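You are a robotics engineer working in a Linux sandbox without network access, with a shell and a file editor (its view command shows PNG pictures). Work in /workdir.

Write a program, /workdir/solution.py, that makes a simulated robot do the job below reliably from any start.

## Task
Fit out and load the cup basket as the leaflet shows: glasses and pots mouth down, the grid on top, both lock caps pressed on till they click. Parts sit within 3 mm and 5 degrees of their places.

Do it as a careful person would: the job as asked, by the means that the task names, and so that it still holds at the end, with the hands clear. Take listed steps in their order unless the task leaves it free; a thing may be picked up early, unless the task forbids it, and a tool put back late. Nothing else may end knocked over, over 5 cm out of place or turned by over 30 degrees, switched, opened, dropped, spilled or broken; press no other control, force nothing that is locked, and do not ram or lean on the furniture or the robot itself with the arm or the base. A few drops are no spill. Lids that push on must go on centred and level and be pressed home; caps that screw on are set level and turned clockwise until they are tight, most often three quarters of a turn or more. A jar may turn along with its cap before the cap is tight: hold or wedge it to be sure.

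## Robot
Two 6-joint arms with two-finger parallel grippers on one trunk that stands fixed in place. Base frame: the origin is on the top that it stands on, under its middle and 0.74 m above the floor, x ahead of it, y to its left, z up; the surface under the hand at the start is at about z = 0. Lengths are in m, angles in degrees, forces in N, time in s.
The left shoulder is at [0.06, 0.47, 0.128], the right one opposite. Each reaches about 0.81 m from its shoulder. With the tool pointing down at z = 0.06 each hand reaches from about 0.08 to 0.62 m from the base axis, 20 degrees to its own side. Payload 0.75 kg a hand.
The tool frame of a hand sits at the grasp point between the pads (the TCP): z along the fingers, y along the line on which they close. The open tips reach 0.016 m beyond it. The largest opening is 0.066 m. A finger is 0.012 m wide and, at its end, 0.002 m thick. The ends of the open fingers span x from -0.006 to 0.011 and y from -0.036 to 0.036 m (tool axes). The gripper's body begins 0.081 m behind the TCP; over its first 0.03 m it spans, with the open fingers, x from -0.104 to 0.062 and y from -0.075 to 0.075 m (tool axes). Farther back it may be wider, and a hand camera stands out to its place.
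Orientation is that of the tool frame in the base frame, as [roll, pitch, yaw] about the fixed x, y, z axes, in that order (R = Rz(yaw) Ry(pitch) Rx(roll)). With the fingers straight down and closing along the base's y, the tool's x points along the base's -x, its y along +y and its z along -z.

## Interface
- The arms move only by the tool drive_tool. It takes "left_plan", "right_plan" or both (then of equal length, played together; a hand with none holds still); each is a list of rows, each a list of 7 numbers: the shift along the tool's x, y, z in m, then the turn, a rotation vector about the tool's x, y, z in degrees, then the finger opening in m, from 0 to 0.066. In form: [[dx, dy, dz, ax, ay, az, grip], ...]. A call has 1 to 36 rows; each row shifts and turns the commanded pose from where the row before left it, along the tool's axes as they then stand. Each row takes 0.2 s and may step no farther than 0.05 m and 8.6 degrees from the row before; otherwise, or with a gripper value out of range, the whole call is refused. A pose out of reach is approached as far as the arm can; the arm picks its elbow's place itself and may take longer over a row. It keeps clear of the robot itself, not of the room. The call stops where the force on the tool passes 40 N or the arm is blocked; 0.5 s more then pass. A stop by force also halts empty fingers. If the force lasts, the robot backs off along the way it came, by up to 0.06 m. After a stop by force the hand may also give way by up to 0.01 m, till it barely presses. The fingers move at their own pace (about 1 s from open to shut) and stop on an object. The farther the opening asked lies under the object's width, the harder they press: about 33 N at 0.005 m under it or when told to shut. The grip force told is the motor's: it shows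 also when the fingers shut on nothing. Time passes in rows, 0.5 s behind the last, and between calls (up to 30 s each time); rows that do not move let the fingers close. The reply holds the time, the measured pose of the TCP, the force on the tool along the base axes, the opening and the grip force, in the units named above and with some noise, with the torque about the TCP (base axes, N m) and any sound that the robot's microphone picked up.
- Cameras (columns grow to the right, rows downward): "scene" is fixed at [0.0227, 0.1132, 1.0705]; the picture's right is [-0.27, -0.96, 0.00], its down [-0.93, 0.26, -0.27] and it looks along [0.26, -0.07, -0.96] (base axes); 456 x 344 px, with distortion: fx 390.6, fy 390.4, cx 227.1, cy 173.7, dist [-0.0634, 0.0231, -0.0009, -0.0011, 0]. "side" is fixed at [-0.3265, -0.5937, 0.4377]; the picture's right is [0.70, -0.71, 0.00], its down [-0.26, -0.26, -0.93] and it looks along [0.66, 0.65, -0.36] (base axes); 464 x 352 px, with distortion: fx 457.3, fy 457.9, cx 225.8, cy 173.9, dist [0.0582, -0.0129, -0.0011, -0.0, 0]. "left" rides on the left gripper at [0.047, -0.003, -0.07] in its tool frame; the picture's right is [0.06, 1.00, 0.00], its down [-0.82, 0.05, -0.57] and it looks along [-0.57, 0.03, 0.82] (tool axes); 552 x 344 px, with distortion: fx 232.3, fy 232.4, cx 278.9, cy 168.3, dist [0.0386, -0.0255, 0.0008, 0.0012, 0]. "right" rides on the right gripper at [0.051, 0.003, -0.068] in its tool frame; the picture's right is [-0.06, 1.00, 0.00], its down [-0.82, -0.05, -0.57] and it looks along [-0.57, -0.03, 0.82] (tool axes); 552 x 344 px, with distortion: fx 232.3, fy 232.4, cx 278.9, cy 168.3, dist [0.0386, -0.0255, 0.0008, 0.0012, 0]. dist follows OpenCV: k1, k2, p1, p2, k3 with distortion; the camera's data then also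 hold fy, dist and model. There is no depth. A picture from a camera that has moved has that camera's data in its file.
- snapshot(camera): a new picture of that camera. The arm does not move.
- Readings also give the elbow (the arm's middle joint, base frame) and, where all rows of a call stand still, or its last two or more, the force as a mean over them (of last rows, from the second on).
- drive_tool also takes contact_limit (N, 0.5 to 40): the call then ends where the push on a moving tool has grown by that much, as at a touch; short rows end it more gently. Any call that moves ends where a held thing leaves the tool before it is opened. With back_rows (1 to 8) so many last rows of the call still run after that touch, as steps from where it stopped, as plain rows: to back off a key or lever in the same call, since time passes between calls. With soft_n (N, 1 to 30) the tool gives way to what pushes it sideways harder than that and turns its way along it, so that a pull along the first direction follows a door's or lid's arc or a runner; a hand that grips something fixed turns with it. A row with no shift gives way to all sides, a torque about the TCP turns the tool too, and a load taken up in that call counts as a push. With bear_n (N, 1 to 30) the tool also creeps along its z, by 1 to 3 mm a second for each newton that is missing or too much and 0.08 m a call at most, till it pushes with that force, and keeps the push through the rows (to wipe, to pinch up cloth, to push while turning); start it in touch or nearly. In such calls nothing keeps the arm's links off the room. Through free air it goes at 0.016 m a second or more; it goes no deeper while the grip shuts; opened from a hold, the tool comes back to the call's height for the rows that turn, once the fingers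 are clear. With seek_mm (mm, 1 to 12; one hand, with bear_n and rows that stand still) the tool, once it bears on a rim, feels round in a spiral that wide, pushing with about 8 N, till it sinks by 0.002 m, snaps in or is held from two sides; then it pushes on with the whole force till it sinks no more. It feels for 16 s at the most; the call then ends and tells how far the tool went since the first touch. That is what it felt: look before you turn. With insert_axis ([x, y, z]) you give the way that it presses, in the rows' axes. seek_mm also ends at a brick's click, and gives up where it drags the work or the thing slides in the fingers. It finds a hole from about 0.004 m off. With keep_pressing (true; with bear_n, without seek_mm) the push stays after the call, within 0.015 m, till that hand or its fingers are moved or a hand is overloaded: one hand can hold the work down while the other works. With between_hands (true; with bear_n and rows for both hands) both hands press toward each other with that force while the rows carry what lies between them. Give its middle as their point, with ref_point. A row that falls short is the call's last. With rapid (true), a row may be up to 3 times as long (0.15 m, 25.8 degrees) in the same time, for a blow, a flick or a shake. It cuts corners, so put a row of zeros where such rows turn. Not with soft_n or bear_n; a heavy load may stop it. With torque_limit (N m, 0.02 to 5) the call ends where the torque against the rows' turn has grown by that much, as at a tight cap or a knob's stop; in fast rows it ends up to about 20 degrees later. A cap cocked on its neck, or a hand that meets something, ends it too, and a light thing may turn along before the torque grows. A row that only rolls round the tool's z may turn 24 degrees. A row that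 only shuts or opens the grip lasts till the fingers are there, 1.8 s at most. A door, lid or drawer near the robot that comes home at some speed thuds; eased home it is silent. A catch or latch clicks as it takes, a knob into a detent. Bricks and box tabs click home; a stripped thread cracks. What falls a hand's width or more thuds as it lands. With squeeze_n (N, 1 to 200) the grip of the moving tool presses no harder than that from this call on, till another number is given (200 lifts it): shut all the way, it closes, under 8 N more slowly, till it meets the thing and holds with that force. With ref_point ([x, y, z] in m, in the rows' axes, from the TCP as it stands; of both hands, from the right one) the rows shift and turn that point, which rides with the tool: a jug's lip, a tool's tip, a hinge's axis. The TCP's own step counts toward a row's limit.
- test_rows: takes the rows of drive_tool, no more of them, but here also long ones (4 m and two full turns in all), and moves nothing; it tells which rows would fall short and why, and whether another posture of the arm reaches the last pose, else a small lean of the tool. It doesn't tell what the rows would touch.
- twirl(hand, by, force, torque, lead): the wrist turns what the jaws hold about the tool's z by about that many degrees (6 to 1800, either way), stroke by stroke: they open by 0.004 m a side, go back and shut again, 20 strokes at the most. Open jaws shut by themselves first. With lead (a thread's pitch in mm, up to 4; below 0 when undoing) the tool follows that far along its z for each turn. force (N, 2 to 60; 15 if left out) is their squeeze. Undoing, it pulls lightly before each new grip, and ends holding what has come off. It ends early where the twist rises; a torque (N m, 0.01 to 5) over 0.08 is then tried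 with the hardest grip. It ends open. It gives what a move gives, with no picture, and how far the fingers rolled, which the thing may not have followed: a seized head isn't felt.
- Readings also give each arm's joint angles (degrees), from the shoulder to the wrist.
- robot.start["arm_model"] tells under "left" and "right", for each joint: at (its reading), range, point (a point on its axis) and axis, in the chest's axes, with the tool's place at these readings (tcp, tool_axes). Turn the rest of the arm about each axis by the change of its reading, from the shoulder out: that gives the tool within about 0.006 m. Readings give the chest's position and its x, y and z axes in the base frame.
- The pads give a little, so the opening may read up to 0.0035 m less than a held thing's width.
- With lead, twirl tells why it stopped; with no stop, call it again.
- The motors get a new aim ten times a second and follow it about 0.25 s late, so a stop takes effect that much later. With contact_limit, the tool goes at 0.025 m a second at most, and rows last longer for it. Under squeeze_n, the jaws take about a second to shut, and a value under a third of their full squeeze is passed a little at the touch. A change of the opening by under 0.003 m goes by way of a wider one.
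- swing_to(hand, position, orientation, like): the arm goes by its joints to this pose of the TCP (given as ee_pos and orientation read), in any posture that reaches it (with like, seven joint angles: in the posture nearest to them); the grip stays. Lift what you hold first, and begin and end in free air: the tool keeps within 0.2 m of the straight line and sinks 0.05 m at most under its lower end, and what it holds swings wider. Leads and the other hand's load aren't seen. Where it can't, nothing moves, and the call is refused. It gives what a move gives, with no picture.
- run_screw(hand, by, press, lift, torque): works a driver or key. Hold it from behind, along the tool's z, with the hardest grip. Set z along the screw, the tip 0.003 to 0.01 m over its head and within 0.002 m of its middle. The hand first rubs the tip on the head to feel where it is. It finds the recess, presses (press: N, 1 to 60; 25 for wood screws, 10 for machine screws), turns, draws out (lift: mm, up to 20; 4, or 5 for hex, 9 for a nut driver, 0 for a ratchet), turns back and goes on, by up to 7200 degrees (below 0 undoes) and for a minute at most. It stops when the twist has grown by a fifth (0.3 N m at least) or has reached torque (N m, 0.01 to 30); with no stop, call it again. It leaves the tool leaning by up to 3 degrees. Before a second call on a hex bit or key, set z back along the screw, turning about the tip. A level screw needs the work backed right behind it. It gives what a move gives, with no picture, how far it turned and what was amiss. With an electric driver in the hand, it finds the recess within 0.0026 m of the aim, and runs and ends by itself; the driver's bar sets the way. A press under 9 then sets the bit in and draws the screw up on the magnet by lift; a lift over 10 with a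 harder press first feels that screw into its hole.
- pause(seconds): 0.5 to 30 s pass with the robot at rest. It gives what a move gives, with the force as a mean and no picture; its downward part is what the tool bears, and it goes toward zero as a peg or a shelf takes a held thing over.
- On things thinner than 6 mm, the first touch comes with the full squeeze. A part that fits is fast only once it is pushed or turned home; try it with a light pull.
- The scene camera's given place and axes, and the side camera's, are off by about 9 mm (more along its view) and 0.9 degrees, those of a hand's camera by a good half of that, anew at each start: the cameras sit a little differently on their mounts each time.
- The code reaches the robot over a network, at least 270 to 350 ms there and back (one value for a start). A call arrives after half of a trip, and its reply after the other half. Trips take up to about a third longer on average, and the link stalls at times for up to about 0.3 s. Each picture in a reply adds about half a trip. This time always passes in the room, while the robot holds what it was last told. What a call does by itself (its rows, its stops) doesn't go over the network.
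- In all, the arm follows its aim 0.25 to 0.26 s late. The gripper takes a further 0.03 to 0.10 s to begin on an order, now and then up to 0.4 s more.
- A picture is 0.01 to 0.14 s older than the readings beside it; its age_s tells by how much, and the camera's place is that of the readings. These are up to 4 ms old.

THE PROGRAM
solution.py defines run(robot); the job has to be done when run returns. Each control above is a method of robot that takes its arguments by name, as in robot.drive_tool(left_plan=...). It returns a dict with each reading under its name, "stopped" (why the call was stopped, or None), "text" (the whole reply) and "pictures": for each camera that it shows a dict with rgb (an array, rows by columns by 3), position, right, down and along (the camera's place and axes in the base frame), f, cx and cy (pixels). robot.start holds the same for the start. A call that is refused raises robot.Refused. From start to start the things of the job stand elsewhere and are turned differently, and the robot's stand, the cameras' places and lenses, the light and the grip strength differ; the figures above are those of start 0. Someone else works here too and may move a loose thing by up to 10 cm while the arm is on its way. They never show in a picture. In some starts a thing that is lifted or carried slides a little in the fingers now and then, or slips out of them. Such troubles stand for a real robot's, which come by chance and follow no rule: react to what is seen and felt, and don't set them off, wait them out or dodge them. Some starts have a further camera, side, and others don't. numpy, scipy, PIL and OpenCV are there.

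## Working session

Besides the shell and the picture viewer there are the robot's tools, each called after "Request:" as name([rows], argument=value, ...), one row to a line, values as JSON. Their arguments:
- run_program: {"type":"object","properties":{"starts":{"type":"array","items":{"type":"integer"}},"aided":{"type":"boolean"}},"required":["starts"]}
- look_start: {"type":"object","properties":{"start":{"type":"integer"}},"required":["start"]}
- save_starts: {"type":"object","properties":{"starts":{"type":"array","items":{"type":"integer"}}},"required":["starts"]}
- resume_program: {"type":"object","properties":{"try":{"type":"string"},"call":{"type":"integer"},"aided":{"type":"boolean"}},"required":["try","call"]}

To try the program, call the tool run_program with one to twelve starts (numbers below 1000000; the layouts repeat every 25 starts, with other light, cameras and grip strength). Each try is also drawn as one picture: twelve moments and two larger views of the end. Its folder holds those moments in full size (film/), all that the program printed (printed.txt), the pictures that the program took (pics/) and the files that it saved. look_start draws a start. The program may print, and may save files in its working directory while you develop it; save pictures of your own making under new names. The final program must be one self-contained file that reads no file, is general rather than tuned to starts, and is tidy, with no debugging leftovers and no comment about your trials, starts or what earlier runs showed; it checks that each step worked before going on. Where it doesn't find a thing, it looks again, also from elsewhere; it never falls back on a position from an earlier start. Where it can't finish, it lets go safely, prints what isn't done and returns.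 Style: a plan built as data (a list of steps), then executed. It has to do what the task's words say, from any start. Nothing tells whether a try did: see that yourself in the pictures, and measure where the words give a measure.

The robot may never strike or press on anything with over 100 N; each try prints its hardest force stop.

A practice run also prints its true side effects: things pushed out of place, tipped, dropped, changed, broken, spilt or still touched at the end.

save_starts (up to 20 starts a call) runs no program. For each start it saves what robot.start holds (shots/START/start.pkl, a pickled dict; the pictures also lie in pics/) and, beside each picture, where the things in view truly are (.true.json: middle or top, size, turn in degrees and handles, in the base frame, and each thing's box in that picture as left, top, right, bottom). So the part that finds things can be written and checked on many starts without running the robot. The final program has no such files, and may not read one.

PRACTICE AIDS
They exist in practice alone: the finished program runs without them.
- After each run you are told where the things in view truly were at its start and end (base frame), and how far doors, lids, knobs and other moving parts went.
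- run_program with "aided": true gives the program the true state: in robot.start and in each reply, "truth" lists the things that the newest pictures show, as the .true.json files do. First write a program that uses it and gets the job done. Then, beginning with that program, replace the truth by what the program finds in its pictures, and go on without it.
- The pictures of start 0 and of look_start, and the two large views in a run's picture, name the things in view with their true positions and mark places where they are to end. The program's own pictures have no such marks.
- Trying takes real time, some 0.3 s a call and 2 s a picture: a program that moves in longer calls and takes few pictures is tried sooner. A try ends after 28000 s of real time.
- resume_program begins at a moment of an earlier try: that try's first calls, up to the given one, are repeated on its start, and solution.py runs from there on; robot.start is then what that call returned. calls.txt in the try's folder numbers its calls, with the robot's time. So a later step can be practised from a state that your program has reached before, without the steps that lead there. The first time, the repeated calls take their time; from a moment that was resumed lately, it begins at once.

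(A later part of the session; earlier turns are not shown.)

View /workdir/runs/060_start201/film.png

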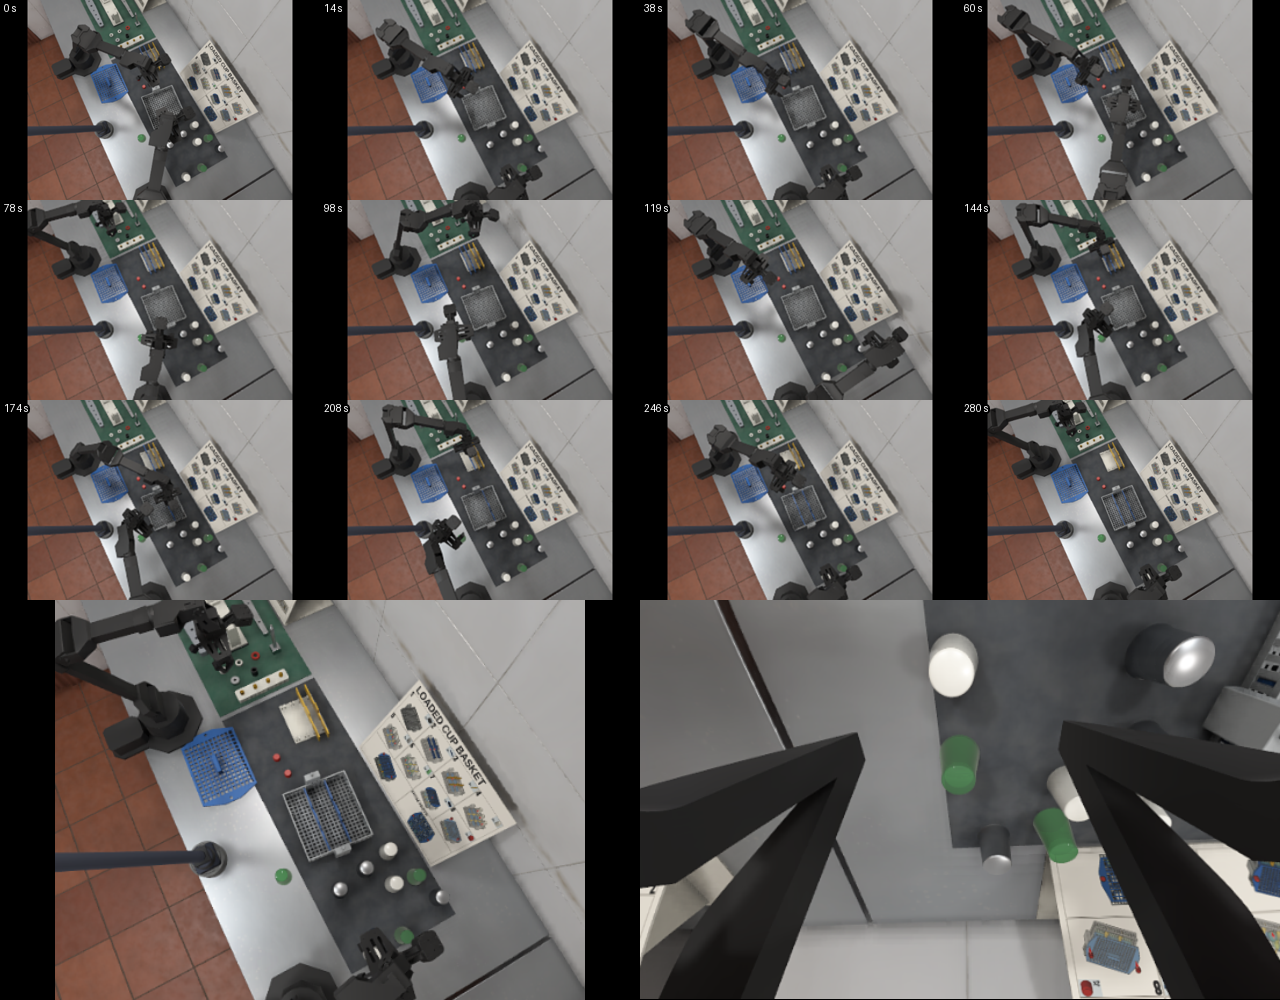

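```bash
cd /workdir && sed -n 1,420p src/g_job.py
```

```text
# ---------------------------------------------------------------- the job

# A part and its place in the basket, whose x runs from post to post and whose y points to the back row.
Step = namedtuple('Step', 'shape x y z turn')

PLAN = (
    [Step(LONG_DIVIDER, 0, y, FLOOR, 0) for y in (32, -32)]
    + [Step(CROSS_DIVIDER, x, 0, FLOOR, 90) for x in (34, -34)]
    + [Step(CREAM_POT, x, 64, CUP_SEAT, 0) for x in (-68, 0, 68)]
    + [Step(SAUCE_POT, x, 0, CUP_SEAT, 0) for x in (-68, 0, 68)]
    + [Step(GLASS, x, -64, CUP_SEAT, 0) for x in (-68, 0, 68)]
    + [Step(GRID, 0, 0, POST_TOP, 0)]
    + [Step(CAP, x, 0, POST_TOP + GRID_PLATE, 0) for x in (-PIN_X, PIN_X)])

ATTEMPTS = 24
SURVEYS = 3
# A divider goes in one end first: its slide along, its height over the rim and its tilt in degrees.
DIVIDER_WAY_IN = ((-2, 4, 0), (-2, 4, 3), (-2, 0, 3), (2, 0, 3), (2, -6, 0), (0, -9, 0))
PRESS_FORCE = 34.0
SLIDE_LIMIT = 42.0

Move = namedtuple('Move', 'cost arm thing take leave')


def place_of(step):
    return shift(step.x, step.y, step.z) @ turn(Z, step.turn)


def sits_right(step, frame, resets):
    """Whether a pose in the basket is the step's place. A grid or cap that is down on the pins is centred by them.

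    A cup is held to a margin for the error of measurement, which shrinks each time that the cup has been set anew.
    """
    error = inv(place_of(step)) @ frame
    swivel = 0 if isinstance(step.shape, Round) else wrapped(bearing(error[:, 0]), 180)
    play = min(2.1 + 0.4 * resets, 2.9) if step.shape in CUPS else 2.9 if step.shape in DIVIDERS else 10
    aside = norm(carry(error, 0.75 * step.shape.height * Z if step.shape in CUPS else 0 * Z)[:2])
    return aside < play and -4 < error[2, 3] < 2.6 and tilt(error) < 4 and abs(swivel) < 2


class Job(Bench):
    """Takes the parts to their places."""

    def __init__(self, robot):
        super().__init__(robot)
        self.home = None
        self.doubted = None
        self.tried = []
        self.rejected = []
        self.stops = []
        self.origins = {}
        self.misfit = False

    # ------------------------------------------------------------ choosing moves

    def takes(self, things, room=3.0, among=()):
        """The moves, as yet without an end, with which a free hand can take one of the things."""
        moves = []
        for thing, arm in itertools.product(things, [arm for arm in self.arms if not arm.load]):
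            cloud = cloud_of(among or self.standing(but=thing))
            holds = [(cost, best_hold(arm, thing.shape, thing.frame, grip, cloud, taking=True, room=room))
                     for cost, grip in grips_of(thing)]
            moves += [Move(cost + take.cost + 15 * self.tries(take), arm, thing, take, None)
                      for cost, take in holds if take]
        return moves

    def tries(self, hold):
        """How often the hand has been sent to this very hold."""
        twists = [to_twist(inv(tool) @ hold.frame @ hold.tool) for tool in self.tried]
        return sum(norm(twist / (1, 1, 1, 15, 15, 15)) < 10 for twist in twists)

    def best_move(self, takes, goal):
        """The easiest of these takes that can end at the goal; None if there is none."""
        moves = []
        for move in takes:
            cloud = cloud_of(self.standing(but=move.thing))
            leave = best_hold(move.arm, move.thing.shape, goal, move.take.tool, cloud, taking=False)
            if leave:
                moves.append(move._replace(cost=move.cost + leave.cost, leave=leave))
        return min(moves, key=lambda move: move.cost, default=None)

    def hindrances(self, things):
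        """The other round parts that crowd one of the things, the nearest first."""
        gaps = {other: clearance(things, cloud_of([other])) for other in self.loose
                if isinstance(other.shape, Round) and other not in things}
        return sorted((other for other in gaps if gaps[other] < 30), key=gaps.get)

    def free_spots(self, shape):
        """Poses at which a part could stand free on the table; first those between the arms and not used before."""
        cloud = cloud_of(self.standing() + [Thing(GRID, self.basket.frame)])
        spots = sorted(lattice(range(110, 480, 30), range(-330, 331, 30), (TABLE,)),
                       key=lambda spot: norm(spot - 200 * X) + 60 * sum(norm(spot - old) < 50 for old in self.stops))
        return (shift(*spot) for spot in spots if clearance([Thing(shape, shift(*spot))], cloud) > 38)

    def relay_move(self, takes, goal):
        """A move that stands a part where the goal can be reached from.

        A fallen part is stood up first, by way of its side if need be.
        """
        shape, fallen = takes[0].thing.shape, [move for move in takes if not upright(move.thing.frame)]
        spots = list(self.free_spots(shape))
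        options = [(spot, goal) for spot in spots]
        if fallen:
            options = [(spot @ stance, spot) for stances in ([shift()], shape.fallen[::3])
                       for spot in spots[::3] for stance in stances]
        for frame, onward in options:
            move = self.best_move(fallen or takes, frame)
            if move and self.best_move(self.takes([Thing(shape, frame)]), onward):
                return move
        return None

    def leave_hold(self, arm, goal):
        """How the arm can leave its load at the goal as it holds it now; None if it can't."""
        return best_hold(arm, arm.load.shape, goal, inv(arm.load.frame), cloud_of(self.standing()), taking=False)

    def slide_to(self, offset):
        """A way to slide the basket to so many mm from where it first stood; None if there is none."""
        slide = shift(*self.home + offset - self.basket.frame[:2, 3])
        others = cloud_of(self.fixed + self.rack + self.loose + [self.leaflet])
        path = [Thing(BASKET, shift(*share * slide[:2, 3]) @ self.basket.frame) for share in (0.25, 0.5, 0.75, 1)]
        if clearance(path, others) < min(clearance([self.basket], others) - 1, 12):
            return None
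        moves = [move._replace(leave=move.take._replace(frame=slide @ move.take.frame))
                 for move in self.takes([self.basket]) if move.arm.reaches(slide @ move.take.frame @ move.take.tool)]
        return min(moves, key=lambda move: move.cost, default=None)

    def slide_move(self, step, holders):
        """The slide that brings the step's place within reach of an (arm, grip) pair; None if there is none."""
        others = cloud_of(self.fixed + self.rack + self.loose + [self.leaflet])
        carried = cloud_of([self.basket] + self.contents())
        holders = {(arm, grip.tobytes()): (arm, grip) for arm, grip in holders}.values()
        offsets = lattice(range(-150, 151, 10), range(-150, 151, 10))
        for offset in sorted(offsets[norm(offsets, axis=1) < (SLIDE_LIMIT if step.shape in CUPS else 150)], key=norm):
            slide = shift(*self.home + offset - self.basket.frame[:2, 3])
            goal, cloud = slide @ self.basket.frame @ place_of(step), np.vstack([others, carry(slide, carried)])
            if any(best_hold(arm, step.shape, goal, grip, cloud, taking=False, spare=15) for arm, grip in holders):
                move = self.slide_to(offset)
                if move:
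                    return move
        return None

    def make_way(self, things):
        """A slide of the basket away from one of the things, which it hems in; None if there is none."""
        bearings = [bearing((self.basket.frame - thing.frame)[:, 3]) + degrees for degrees in (0, 30, -30, 60, -60)
                    for thing in things if 110 < apart(thing.frame, self.basket.frame) < 190 + thing.shape.radius]
        offsets = [self.basket.frame[:2, 3] - self.home + 40 * turn(Z, degrees)[:2, 0] for degrees in bearings]
        return next(filter(None, map(self.slide_to, offsets)), None)

    # ------------------------------------------------------------ handling

    def watch(self, arm, shape, holds):
        """Set the other hand where it sees the basket and is out of the way of these holds."""
        hand, leave = hand_shape(round(WIDE)), holds[-1]
        reserved = [Thing(hand, shift(z=rise) @ hold.frame @ hold.tool) for hold in holds for rise in (0, 60, 120)]
        reserved += [Thing(hand, hold.frame @ hold.tool @ LOOK_BACK) for hold in holds[:-1]]
        reserved.append(Thing(shape, shift(z=SAFE_HEIGHT - leave.frame[2, 3]) @ leave.frame))
        heading = bearing(leave.frame[:, 1]) if shape in DIVIDERS else None
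        watcher = self.other(arm)
        target = carry(self.basket.frame, (75 if shape is CAP else 45) * Z)
        tool = viewpoint(watcher, target, 290, 36 if shape is GRID else 46, self.standing() + reserved, heading)
        if norm(to_twist(inv(watcher.tool) @ tool) / (1, 1, 1, 5, 5, 5)) > 25:
            if apart(arm.tool, self.basket.frame) < 300:
                self.rest(arm)
            self.go(watcher, tool)

    def grasp(self, move):
        """Close the fingers on a thing, looking at it on the way down; returns it as the hand holds it."""
        arm, shape, hold, looks = move.arm, move.thing.shape, move.take, []
        covers = [thing for thing in self.standing(but=move.thing) if thing.shape is not RACK]
        slack = resting_slack(hold.frame)
        self.tried.append(hold.frame @ hold.tool)
        if shape in DIVIDERS:
            self.aim_camera(arm, carry(hold.frame, 25 * Z), 230, 62, bearing(hold.frame[:, 1]))
            looks.append(arm.snap())
        self.go(arm, hold.frame @ hold.tool @ LOOK_BACK)
        looks.append(arm.snap())
        self.loose = [thing for thing in self.loose if thing is not move.thing]
        if isinstance(shape, Perforated):
            thing = track_mesh(looks[0], shape, hold.frame, covers)
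        else:
            guesses = nudged(hold.frame, 24 if shape in DIVIDERS else 12, 12, 1.2)
            thing = fit(looks, shape, best_of(looks, shape, guesses, covers), slack, covers)
        if presence(looks, thing, covers) < 0.25:
            raise Trouble(f'the {shape.name} is not where it was')
        self.confirm_room(looks[-1], thing, hold)
        up = thing.frame[:3, 2] if shape is GRID else Z
        above = shift(*up * (14 + max((cloud_of([thing]) - carry(thing.frame @ hold.tool, PAD)) @ up)))
        arm.opening = hold.opening
        arm.settle(above @ thing.frame @ hold.tool, 3, pace=14)
        looks.append(arm.snap())
        frame = best_of(looks, shape, nudged(thing.frame, 4, 4, 1), covers)
        frame = fit(looks, shape, frame, slack, covers, spans=(8 if shape in DIVIDERS else 5, 4, 3, 2)).frame
        thing = fit(looks[-1:], shape, frame, slack / 10, covers, spans=(3, 2))
        if presence(looks[-1:], thing, covers) < 0.25:
            raise Trouble(f'the {shape.name} is not where it was')
        if shape is CAP and self.upset:
            self.confirm_stance(looks, thing, covers)
        arm.settle(above @ thing.frame @ hold.tool, 1.5)
        arm.settle(thing.frame @ hold.tool, 1.0)
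        arm.grip(0)
        off_centre = carry(inv(arm.tool) @ thing.frame @ hold.tool, PAD) - PAD
        load = Thing(shape, shift(*off_centre * (1, 0, 1)) @ inv(hold.tool))
        if not arm.holds(load):
            raise Trouble(f'the fingers missed the {shape.name}')
        return load

    def confirm_room(self, shot, thing, hold):
        """See that no cup has been put where the fingers are to go."""
        hand = Thing(hand_shape(round(hold.opening)), thing.frame @ hold.tool)
        for cup in self.sighted([shot], hand.frame[:2, 3], {other.shape for other in self.loose} & set(CUPS), span=70):
            if not overlaps(cup, [thing] + self.standing()) and clearance([hand], cloud_of([cup])) < 3:
                self.doubted = cup.frame
                raise Trouble(f'a {cup.shape.name} has been put next to the {thing.shape.name}')

    def confirm_stance(self, looks, thing, covers):
        """From afar a cap looks much the same whichever way it rests; close pictures tell."""
        frames = itertools.islice(scan(looks, thing.shape, self.stances(thing.shape), thing.middle[:2], 0), 12)
        seen = max(filter(None, (identify(looks, thing.shape, frame, covers) for frame in [thing.frame, *frames])),
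                   key=lambda option: option.quality, default=None)
        if seen is None:
            raise Trouble(f'the {thing.shape.name} is not made out')
        if seen.frame[:, 2] @ thing.frame[:, 2] < 0.95:
            self.loose, self.doubted = self.loose + [seen], None
            raise Trouble(f'the {thing.shape.name} rests otherwise than it seemed')

    def pick(self, move):
        self.doubted, self.misfit = move.thing.frame, False
        if tilt(move.thing.frame) < 3 and apart(move.thing.frame, self.basket.frame) > 140:
            self.origins[move.thing.shape] = move.thing.frame
        move.arm.load = self.grasp(move)
        rise = move.thing.shape.grip.entry + 4
        if move.thing.shape in CUPS and fouls_shoulder(move.arm, [move.thing], 4):
            rise = 0
        move.arm.creep(shift(z=rise) @ move.arm.tool, pace=6)
        self.doubted = None
        self.clear_shoulder(move.arm)

    def clear_shoulder(self, arm):
        if fouls_shoulder(arm, arm.bulk(arm.tool)[1:], 4):
            aside = sidestep(arm, shift(z=25) @ arm.tool, cloud_of(self.around(arm)))
            arm.creep(shift(z=20) @ arm.tool, aside, pace=8)

    def slide_basket(self, move):
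        arm, slide = move.arm, move.leave.frame @ inv(move.take.frame)
        self.rest(self.other(arm))
        self.grasp(move)
        arm.creep(slide @ arm.tool, pace=3)
        arm.relax()
        self.basket.frame = slide @ self.basket.frame
        self.let_go(arm)
        self.find_basket()

    def measure_load(self, arm, at_basket=True):
        """Find anew how the part sits in the fingers."""
        shape = arm.load.shape
        if not arm.holds(arm.load):
            raise Trouble(f'the {shape.name} has slipped')
        shots = self.look(arm, arm.bulk(arm.tool)[1:]) if at_basket else [arm.snap()]
        pivot, swing = carry(inv(arm.load.frame), PAD), 0 if shape is CAP else 180
        along = 7.5 if isinstance(shape, Round) else 15
        slides = lattice(around_zero(-along, along, 1.5), (0,), around_zero(-12, 6, 1.5))
        slack = (2, 0.3, 2, 8, 5 + swing / 5, 0.01 if isinstance(shape, Round) else 8)

        def found_near(swung):
            frames = np.concatenate([slid(twisted(arm.tool @ arm.load.frame, np.r_[0, 0, 0, angle * Y], pivot), slides)
                                     for angle in swung + around_zero(-swing, swing, 20)])
            if at_basket:
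                return self.measure(shots, shape, frames, slack, pivot)
            return max((fit(shots, shape, frame, slack, spans=(4, 3, 2), pivot=pivot)
                        for frame in (frames[0], best_of(shots, shape, frames))), key=lambda thing: thing.quality)

        found = found_near(0)
        if found.quality < 0.45:
            swung = max((found_near(share * swing) for share in (-3.5, -1.8, 1.8, 3.5)),
                        key=lambda thing: thing.quality)
            found = swung if swung.quality > 0.6 else found
        if found.quality < 0.35:
            raise Trouble(f'the {shape.name} is not made out in the fingers')
        arm.load.frame = inv(arm.tool) @ found.frame

    def miss(self, arm, place):
        """Measure how far the load lies from a pose in the basket, as a twist."""
        self.measure_load(arm)
        return to_twist(inv(self.basket.frame @ place) @ arm.tool @ arm.load.frame)

    def put(self, arm, place):
        """Lower the load into its place in the basket."""
        shape, grip = arm.load.shape, arm.load.shape.grip

        def tool_at(height, along=0, degrees=0):
            return self.basket.frame @ place @ shift(along, 0, height) @ turn(Y, degrees) @ inv(arm.load.frame)

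        def line_up(height):
            for _ in range(4):
                if apart(arm.drawn_in(tool_at(height)), tool_at(height)) > 0.5:
                    raise Trouble(f'the place of the {shape.name} is out of reach')
                arm.settle(tool_at(height), 0.6, arm.load.frame[:3, 3])
                miss = self.miss(arm, place)
                if np.all(abs(miss[:2]) + (0, abs(miss[5]) * shape.radius / 1000) < grip.play) and abs(miss[4]) < 30:
                    return

        def goes_in():
            line_up(grip.entry + 4)
            way = DIVIDER_WAY_IN if shape in DIVIDERS else ((0, -8, 0),)
            arm.creep(*[tool_at(grip.entry + height, along, degrees) for along, height, degrees in way], pace=2)
            miss = self.miss(arm, place)
            return miss[2] + abs(miss[4]) * shape.radius / 1000 < grip.entry - 3

        def lands():
            line_up(4)
            arm.creep(tool_at(-1.5), pace=3)
            return apart(arm.tool @ arm.load.frame, self.basket.frame @ place) < 1.2

        if shape is GRID:
            self.go(arm, tool_at(grip.entry + 60))
            if self.far_look(arm, arm.bulk(arm.tool)[1:])[1] is None:
                raise Trouble('the basket is not made out')
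            self.measure_load(arm)
        self.go(arm, tool_at(grip.entry + 24))
        self.measure_load(arm)
        if shape in CUPS:
            arm.settle(tool_at(grip.entry + 4), 1.2, arm.load.frame[:3, 3])
            self.measure_load(arm)
            any(lands() for _ in range(4))
        elif not any(goes_in() for _ in range(3)):
            self.misfit = shape not in DIVIDERS
            raise Trouble(f'the {shape.name} does not go in')
        elif shape is CAP:
            self.press(arm, tool_at(2))
        else:
            arm.creep(tool_at(-1.5), pace=3)

    def press(self, arm, tool):
        """Push down from the pose, a little harder each time, till the cap has clicked; then ease off."""
        for depth in range(0, 40, 2):
            heard = arm.follow([shift(z=-depth) @ tool])
            clicked = 'snap' in heard or 'click' in heard
            if clicked or arm.force[2] > PRESS_FORCE:
                break
        if clicked:
            arm.follow([shift(z=-depth - 2) @ tool])
        else:
            print('A lock cap was pressed on, but no click was heard.')
        arm.relax()

    def set_down(self, arm, frame):
        """Stand the load on the table."""
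        above = shift(z=26 if arm.load.shape is GRID else 50) @ frame @ inv(arm.load.frame)
        self.stops.append(np.r_[frame[:2, 3], TABLE])
        self.rest(self.other(arm))
        self.go(arm, sidestep(arm, above, cloud_of(self.around(arm))))
        arm.creep(above, pace=8)
        with contextlib.suppress(Trouble):
            self.measure_load(arm, at_basket=False)
            arm.settle(shift(z=16) @ frame @ inv(arm.load.frame), 1)
        arm.creep(shift(z=-4) @ frame @ inv(arm.load.frame), pace=2)
        self.loose.append(Thing(arm.load.shape, frame))
        self.let_go(arm)

    def let_go(self, arm):
        arm.load = None
        arm.grip(min(arm.width + RELEASE + 1, WIDE))
        arm.creep(shift(z=45) @ arm.tool, pace=7)
        arm.grip(WIDE)

    def check(self, arm, steps):
        """Measure parts in their places. One that does not sit right counts as loose, one that is not there as lost."""
        shots = self.look(arm, [Thing(step.shape, self.basket.frame @ place_of(step)) for step in steps])
        faults = []
        for step in steps:
            self.fitted.pop(step, None)
            guesses = nudged(self.basket.frame @ place_of(step), 7.5, 7.5, 1.5)
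            part = self.measure(shots, step.shape, guesses, (2, 2, 0.2 if step.shape in CUPS else 2, 20, 20, 20))
            if presence(shots, part, [self.basket] + self.contents()) < 0.5:
                faults.append(f'a {step.shape.name} is not made out in its place')
            elif not sits_right(step, inv(self.basket.frame) @ part.frame, self.rejected.count(step)):
                self.loose.append(part)
                self.rejected.append(step)
                faults.append(f'a {step.shape.name} does not sit right')
            else:
                self.fitted[step] = Thing(step.shape, inv(self.basket.frame) @ part.frame)
                if step.shape is GRID:
                    self.basket = Thing(COVERED_BASKET, part.frame @ inv(place_of(step)))
        if faults:
            raise Trouble(', '.join(faults))

    def audit(self, steps):
        """Look into the basket from both sides and check these steps."""
        for arm in sorted(self.arms, key=lambda arm: apart(arm.tool, self.basket.frame)):
            self.aim_camera(arm, carry(self.basket.frame, 45 * Z), 270, 54)
        self.check(self.arms[0], steps)

    # ------------------------------------------------------------ steps

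    def fetch(self, step):
        """Pick up a part for the step, or bring it or the basket within reach first."""
        things = [thing for thing in self.loose if thing.shape is step.shape]
        things = [thing for thing in things if apart(thing.frame, self.basket.frame) < 120] or things
        if not things:
            raise Trouble(f'no {step.shape.name} is found')
        goal, takes = self.basket.frame @ place_of(step), self.takes(things)
        ready = [move for move in takes if upright(move.thing.frame)]
        move = self.best_move(ready, goal)
        if move:
            self.watch(move.arm, step.shape, [move.take, move.leave])
            if step.shape is GRID:
                self.look_from(move.arm, shift(z=GRID.grip.entry + 24) @ move.leave.frame @ move.leave.tool)
            self.pick(move)
            self.deliver(move.arm, step, move.leave)
            return
        move = ready and step.shape is not CAP and self.slide_move(step, [(move.arm, move.take.tool) for move in ready])
        takes = takes or self.takes(self.hindrances(things)[:1])
        move = move if takes else self.make_way(things)
        if move:
            self.slide_basket(move)
            return
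        takes = takes or self.takes([thing for thing in things if thing.shape in CUPS], room=-3)
        move = takes and isinstance(takes[0].thing.shape, Round) and self.relay_move(takes, goal)
        if not move:
            raise Trouble(f'the {step.shape.name} or its place is out of reach')
```

```bash
cd /workdir && sed -n 420,600p src/g_job.py; ls dev | tr '\n' ' '; cat dev/build.py
```

```text
            raise Trouble(f'the {step.shape.name} or its place is out of reach')
        self.relay(move)

    def relay(self, move):
        self.rest(self.other(move.arm))
        self.pick(move)
        self.set_down(move.arm, move.leave.frame)

    def free_caps(self):
        """Bring caps that the covered basket would hem in into the open, so that it need not be slid in the end."""
        walls = self.fixed + self.rack + [self.leaflet, Thing(COVERED_BASKET, self.basket.frame)]
        for cap in [thing for thing in self.loose if thing.shape is CAP and not self.takes([thing], among=walls)]:
            move = not self.takes([cap]) and self.make_way([cap])
            if move:
                self.slide_basket(move)
            takes = self.takes([cap])
            move = takes and self.relay_move(takes, self.basket.frame @ shift(z=PIN_TOP))
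            if move:
                self.relay(move)

    def deliver(self, arm, step, hold):
        self.put(arm, inv(self.basket.frame) @ hold.frame)
        self.let_go(arm)
        self.check(arm, [step])

    def advance(self, step):
        """Do what comes next for the step, from the state that things are in.

        A slide of the basket may shift the cups in it, so they are checked last thing before the grid is taken.
        """
        self.basket.frame = levelled(self.basket.frame, TABLE)
        arm = next((arm for arm in self.arms if arm.load), None)
        if arm is None:
            strayed = step.shape in CUPS and norm(self.basket.frame[:2, 3] - self.home) > SLIDE_LIMIT + 4
            move = strayed and self.slide_to(np.zeros(2))
            if move:
                self.slide_basket(move)
            if step.shape is GRID:
                self.free_caps()
                self.audit([done for done in self.fitted if done.shape in CUPS])
            self.fetch(step)
            return
        suits = arm.load.shape is step.shape and not self.misfit
        hold = suits and self.leave_hold(arm, self.basket.frame @ place_of(step))
        if hold:
            self.watch(arm, step.shape, [hold])
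            self.deliver(arm, step, hold)
            return
        move = suits and step.shape not in (GRID, CAP) and self.slide_move(step, [(arm, inv(arm.load.frame))])
        if move:
            self.slide_basket(move)
        else:
            self.put_aside(arm)

    def put_aside(self, arm):
        """Put the load back where it came from, or else wherever it can stand or lie."""
        shape, origin = arm.load.shape, self.origins.get(arm.load.shape)
        vacant = origin is not None and clearance([Thing(shape, origin)], cloud_of(self.loose + [self.basket])) > 3
        spots = list(self.free_spots(shape))
        lying = [spot @ stance for spot in spots for stance in shape.fallen[::3]]
        frames = [origin] * bool(vacant) + spots + lying
        hold = next(filter(None, (self.leave_hold(arm, frame) for frame in frames)), None)
        if hold is None:
            raise Trouble(f'there is no room for the {shape.name}')
        self.set_down(arm, hold.frame)

    def back_off(self, arm):
        """Let go of what is not held properly, and rise into free air."""
        if arm.load and not arm.holds(arm.load):
            arm.load, self.doubted, self.last_fall = None, arm.tool, arm.tool
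        if arm.load is None and arm.opening == 0:
            arm.grip(min(arm.width + RELEASE + 1, WIDE))
        self.clear_shoulder(arm)
        rise = SAFE_HEIGHT - lowest(arm.bulk(arm.tool))
        if rise > 10:
            arm.creep(shift(z=rise) @ arm.tool, pace=6)
        if arm.load is None and arm.opening < WIDE:
            arm.grip(WIDE)

    def uncover(self, step):
        """Take up a grid that lies askew on the basket or on something else."""
        grid = step.shape is GRID and GRID in self.missing() and self.seek_grid()
        if grid and sits_right(step, inv(self.basket.frame) @ grid.frame, 0):
            self.audit([step])
        elif grid:
            self.loose.append(grid)
            self.doubted = None
        takes = self.takes([thing for thing in self.loose if thing.shape is GRID and thing.frame[2, 3] > TABLE + 6])
        if takes:
            move = min(takes, key=lambda move: move.cost)
            self.rest(self.other(move.arm))
            self.pick(move)
            self.misfit = True

    def recover(self, step):
        """Get clear after trouble and see where things stand now."""
        for arm in self.arms:
            self.back_off(arm)
        self.uncover(step)
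        self.find_basket()
        doubts = [] if self.doubted is None else [self.doubted]
        self.loose = [thing for thing in self.loose if all(apart(thing.frame, doubt) > 130 for doubt in doubts)]
        if self.upset:
            self.rummage()
        for doubt in doubts if self.missing() else ():
            self.inspect(doubt[:2, 3], self.missing())
        self.doubted = None
        if step.shape in self.missing() and not any(arm.load for arm in self.arms):
            with contextlib.suppress(Trouble):
                self.audit([step])
        if self.missing() and self.vain_surveys < SURVEYS:
            self.survey()

    def execute(self, plan):
        """Always work on the first step that is not done, till all are done or one has used up its attempts."""
        attempts, troubled = dict.fromkeys(plan, ATTEMPTS), False
        while True:
            step = next((step for step in plan if step not in self.fitted), None)
            if step is None or not attempts[step]:
                return
            attempts[step] -= 1
            try:
                if self.home is None:
                    self.calibrate()
                    self.home = self.basket.frame[:2, 3]
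                    self.survey()
                    self.free_caps()
                elif troubled:
                    self.recover(step)
                else:
                    self.advance(step)
                troubled = False
            except Trouble as trouble:
                print(f'Trouble: {trouble}.')
                troubled = True

    def withdraw(self):
        """Set down what is still held, and take the hands clear."""
        for arm in self.arms * 3:
            try:
                self.back_off(arm)
                if arm.load:
                    self.put_aside(arm)
                self.rest(arm)
            except Trouble as trouble:
                print(f'Trouble: {trouble}.')


def run(robot):
    job = Job(robot)
    try:
        job.execute(PLAN)
    finally:
        job.withdraw()
    for step in PLAN:
        if step not in job.fitted:
            print(f'Not done: the {step.shape.name} at x = {step.x:.0f}, y = {step.y:.0f} mm in the basket.')
an_servo.py bask.pkl bask.py build.py cal.pkl cal10.py capcal.py crop.py cupcal.py cupset.py dbg.py e1.py e2.py e3.py e4.py ed.py ex_head.py fing.py fit0.py g1.py g2.py g3.py g4.py g5.py geo0.py grid.py kid.py kid2.pkl kid2.py kid3.py kin0.py lib.py lib_v10.py lint.py m1.py mounts.pkl p1.py p2.py p3.py pots.pkl pots.py pots2.pkl pots2.py pots3.pkl q1.py q10.py q2.py q3.py q4.py q5.py q6.py q7.py q8.py q9.py r1.pkl r1.py r10.py r2.py r3.py r4.py r5.py r6.py r6_0.pkl r6_1.pkl r7.py r8.py r9.py s1.py s10.pkl s2.py s3.py scan.py score.py show.py src_v1 src_v10 src_v11 src_v12 src_v2 src_v3 src_v4 src_v5 src_v6 src_v7 src_v8 src_v9 st.py t.py t1.py t10.py t11.py t12.py t13.py t14.py t2.py t3.py t4.py t5.py t6.py t7.py t8.py t9.py t_cal.py t_det.py t_mount.py t_relay.py t_servo.py t_v.py tmp.py tumb_100_1025.pkl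 tumb_100_337.pkl tumb_100_754.pkl tumb_100_863.pkl tumb_101_360.pkl tumb_101_681.pkl tumb_101_709.pkl tumb_101_745.pkl tumb_101_768.pkl tumb_102_318.pkl tumb_103_322.pkl tumb_103_615.pkl tumb_105_304.pkl tumb_105_622.pkl tumb_105_833.pkl tumb_105_939.pkl tumb_106_310.pkl tumb_106_591.pkl u.py up.pkl w.py import glob,sys
s=''.join(open(f).read() for f in sorted(glob.glob('/workdir/src/*.py'))).rstrip()+'\n'
open('/workdir/dev/lib.py','w').write(s)
for f in sys.argv[1:]: s+='\n\n'+open(f'/workdir/dev/{f}.py').read()
open('/workdir/solution.py','w').write(s)
```

```bash
cd /workdir && cat src/e_planner.py
```

```text
# ---------------------------------------------------------------- planning

SAFE_HEIGHT = 112.0
SHOULDER_ROOM = 125.0
RELEASE = 7.0
LOOK_BACK = shift(0, 25, -120)
LEANS = (0, 10, -10, 20, -20, 28, 35)
RIGHTING_LEANS = (35, 45, -45, 55, -55, 65, 80, -80, 92, -92, 110, -110, 125, -130, 140)

# A way to hold a part: the part's pose, turned to suit, the tool's pose in the part's frame, and the fingers' opening.
Hold = namedtuple('Hold', 'cost frame tool opening')


def cloud_of(things):
    return np.vstack([carry(thing.frame, thing.shape.cloud) for thing in things])


def lowest(things):
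    return min(carry(thing.frame, thing.shape.corners)[:, 2].min() for thing in things)


def clearance(things, cloud):
    """How far the things keep from a cloud of points, up to 40 mm."""
    least = 40.0
    for thing in things:
        low, high = thing.shape.boxes.transpose(1, 0, 2)
        local = (cloud - thing.frame[:3, 3]) @ thing.frame[:3, :3]
        local = local[np.all((low.min(0) - 40 < local) & (local < high.max(0) + 40), axis=1), None]
        outside = np.maximum(low - local, local - high)
        least = (norm(np.maximum(outside, 0), axis=2) + np.minimum(outside.max(2), 0)).min(initial=least)
    return least


def fouls_shoulder(arm, things, spare=0.0):
    """Whether one of the things would catch on the arm's own shoulder when it is raised."""
    return any(norm(cloud_of([thing])[:, :2] - arm.shoulder[:2], axis=1).min() < SHOULDER_ROOM + spare
               for thing in things)


def sidestep(arm, tool, cloud):
    """The tool pose, shifted if need be to take the load out from under the shoulder and clear of the cloud."""
    if not fouls_shoulder(arm, arm.bulk(tool)[1:], 4):
        return tool
    options = [shift(*offset) @ tool for offset in lattice(range(-90, 91, 10), range(-90, 91, 10))]
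    return max((option for option in options if not fouls_shoulder(arm, arm.bulk(option)[1:], 8)),
               key=lambda option: min(clearance(arm.bulk(option), cloud), 20) - apart(option, tool) / 5)


def joint_path(arm, stations):
    """Poses a row apart that lead through the stations, given as joint angles."""
    tools = []
    for start, end in zip(stations, stations[1:]):
        marks = [arm.forward(joints) for joints in np.linspace(start, end, 5)]
        twists = np.array([to_twist(inv(a) @ b) for a, b in zip(marks, marks[1:])])
        rows = max(norm(twists[:, :3], axis=1).sum() / 28, norm(twists[:, 3:], axis=1).sum() / 100)
        shares = np.linspace(0, 1, int(np.ceil(rows - 0.001)) + 1)[1:]
        shares -= 0.06 * np.sin(2 * np.pi * shares)
        tools += [arm.forward(start + share * (end - start)) for share in shares]
    return tools


def route(arm, goal, cloud):
    """The freest way to the goal. Longer ways pass over everything that may stand on the table."""
    ends = [arm.tool, arm.drawn_in(goal)]
    margins = np.array([min(clearance(arm.bulk(tool), cloud), 22) - 2 for tool in ends])
    floor = min(SAFE_HEIGHT, *(lowest(arm.bulk(tool)) for tool in ends))

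    def station(tool, height, tuck):
        wrist, own = arm.wrist(tool)[:2], arm.inverse(tool)
        raised = arm.drawn_in(shift(z=max(0, height - lowest(arm.bulk(tool)))) @ tool)
        joints = arm.inverse(shift(*-wrist * np.clip(tuck, 0, max(norm(wrist) - 220, 0)) / norm(wrist)) @ raised)
        return np.clip(np.unwrap([own, joints], axis=0)[1], np.minimum(JOINT_LOW, own), np.maximum(JOINT_HIGH, own))

    def freedom(tool):
        bulk, distances = arm.bulk(tool), np.array([apart(tool, end) for end in ends])
        if lowest(bulk) < (SAFE_HEIGHT if distances.min() > 45 else floor) - 8:
            return 0
        share = (clearance(bulk, cloud) + 3) / max(min(20, *(margins + distances / 10)) + 3, 0.1)
        return min(share, 0.5) if fouls_shoulder(arm, bulk[1:]) else share

    best = (0.35, None)
    for height, tuck in [(0, 0)] + list(itertools.product((SAFE_HEIGHT, 160, 220), (0, 40, 100, 180))):
        first, last = ([station(tool, height, min(tuck, 30)), station(tool, height, tuck)] for tool in ends)
        tools = joint_path(arm, [arm.inverse(ends[0]), *first, *last[::-1], arm.inverse(ends[1])])
        best = max(best, (min(map(freedom, tools), default=1), tools), key=lambda option: option[0])
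        if best[0] >= 1:
            break
    if best[1] is None:
        raise Trouble(f'the {arm.name} arm has no free way')
    return best[1]


def viewpoint(arm, target, distance, dip, things, heading=None):
    """A free tool pose whose camera looks at the target from about that distance, dip and heading."""
    radial = bearing(target - arm.shoulder)
    cloud = cloud_of(things)
    tall = [thing for thing in things if thing.shape in (LEAFLET, MAST)]
    options = lattice(radial + arm.side * np.arange(-48, 85, 12), range(30, 91, 8),
                      distance * np.array([0.85, 1, 1.15, 1.3, 1.5]), (17, 25))
    off_heading = options[:, 0] - radial if heading is None else 2 * wrapped(options[:, 0] - heading, 180)
    costs = (off_heading / 40) ** 2 + (((options[:, 1:] - (dip, distance, 17)) / (12, 45, 8)) ** 2).sum(1)
    for azimuth, slope, length, off_axis in options[np.argsort(costs + abs(options[:, 0] - radial) / 60)]:
        rotation = spin(Z * np.radians(azimuth)) @ leaning(90 - slope - off_axis)
        eye = target - length * rotation @ spin(-Y * np.radians(off_axis)) @ Z
        tool = pose(rotation, eye - rotation @ arm.mount[:3, 3])
        if (arm.reaches(tool) and lowest(arm.bulk(tool)) > SAFE_HEIGHT and clearance(arm.bulk(tool), cloud) > 38
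                and not hidden(eye, target + lattice((-40, 40), (-40, 40), (0,)), tall).all()):
            return tool
    raise Trouble(f'the {arm.name} hand has no view of {target.round()}')


def grips_of(thing):
    """The (cost, tool pose in the thing's frame) pairs with which a thing may be taken.

    A fallen part may also be taken by its ends, for there may be no room at its sides.
    """
    shape = thing.shape
    points, leans, shortfalls, grips = shape.grip.points, LEANS, (0,), []
    if isinstance(shape, Round) and not upright(thing.frame):
        points, leans, shortfalls = np.outer((0.65, 0.8, 0.4, 0.2), shape.height * Z), RIGHTING_LEANS, (0, 2.5)
        grips = [(20 + 10 * abs(aside), pose(spin(X * angle), shape.height / 2 * Z)
                  @ shift(aside * shape.radius, 0, -0.3 * shape.radius))
                 for angle in (np.pi / 2, -np.pi / 2) for aside in (0, 0.4, -0.4)]
    grips += [(3 * rank, shift(*point) @ pose(leaning(lean))) for rank, point in enumerate(points) for lean in leans]
    return [(cost + 4 * short, grip @ shift(*-PAD - short * Z)) for cost, grip in grips for short in shortfalls]


def best_hold(arm, shape, frame, grip, cloud, taking, spare=0.0, room=3.0):
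    """The best turn of a grip for taking a part from a pose or leaving it there; None if none will do."""
    width, holds = shape.width_in(grip), []
    openings = [shape.grip.opening if taking else width + RELEASE]
    if shape in CUPS and endwise(grip):
        openings = [WIDE]
    elif shape in CUPS and taking:
        openings = [*openings * (room > 0), width + 5]
    for degrees, opening in itertools.product(shape.turns, openings):
        hand, turned = hand_shape(round(opening)), frame @ turn(Z, degrees)
        tool = turned @ grip
        raised = shift(z=shape.grip.entry + 4) @ tool
        closes_level = abs(tool[2, 1]) < (0.6 if shape is GRID else 0.3)
        if closes_level and arm.reaches(raised, spare) and arm.reaches(tool) and lowest([Thing(hand, tool)]) > 0:
            away = arm.drawn_in(tool @ LOOK_BACK if taking else shift(z=20) @ raised)
            gap = clearance([Thing(hand, tool)] + [Thing(hand_shape(round(width)), tool)] * taking, cloud)
            if gap > room and arm.reaches(away, -10) and clearance([Thing(hand, raised), Thing(hand, away)], cloud) > 8:
                joints = arm.inverse(raised)
                slant = ((180 - tilt(tool)) / 20) ** 2 + 100 * tool[2, 1] ** 2
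                strain = (2 if shape is GRID else 0.6) / joints[2] ** 2 + 0.2 / joints[4] ** 2 + joints[5] ** 2 / 3
                tightness = 60 / (gap + 3 - room) + openings[0] - opening
                holds.append(Hold(tightness + slant + strain, turned, grip, opening))
    return min(holds, key=lambda hold: hold.cost, default=None)
```

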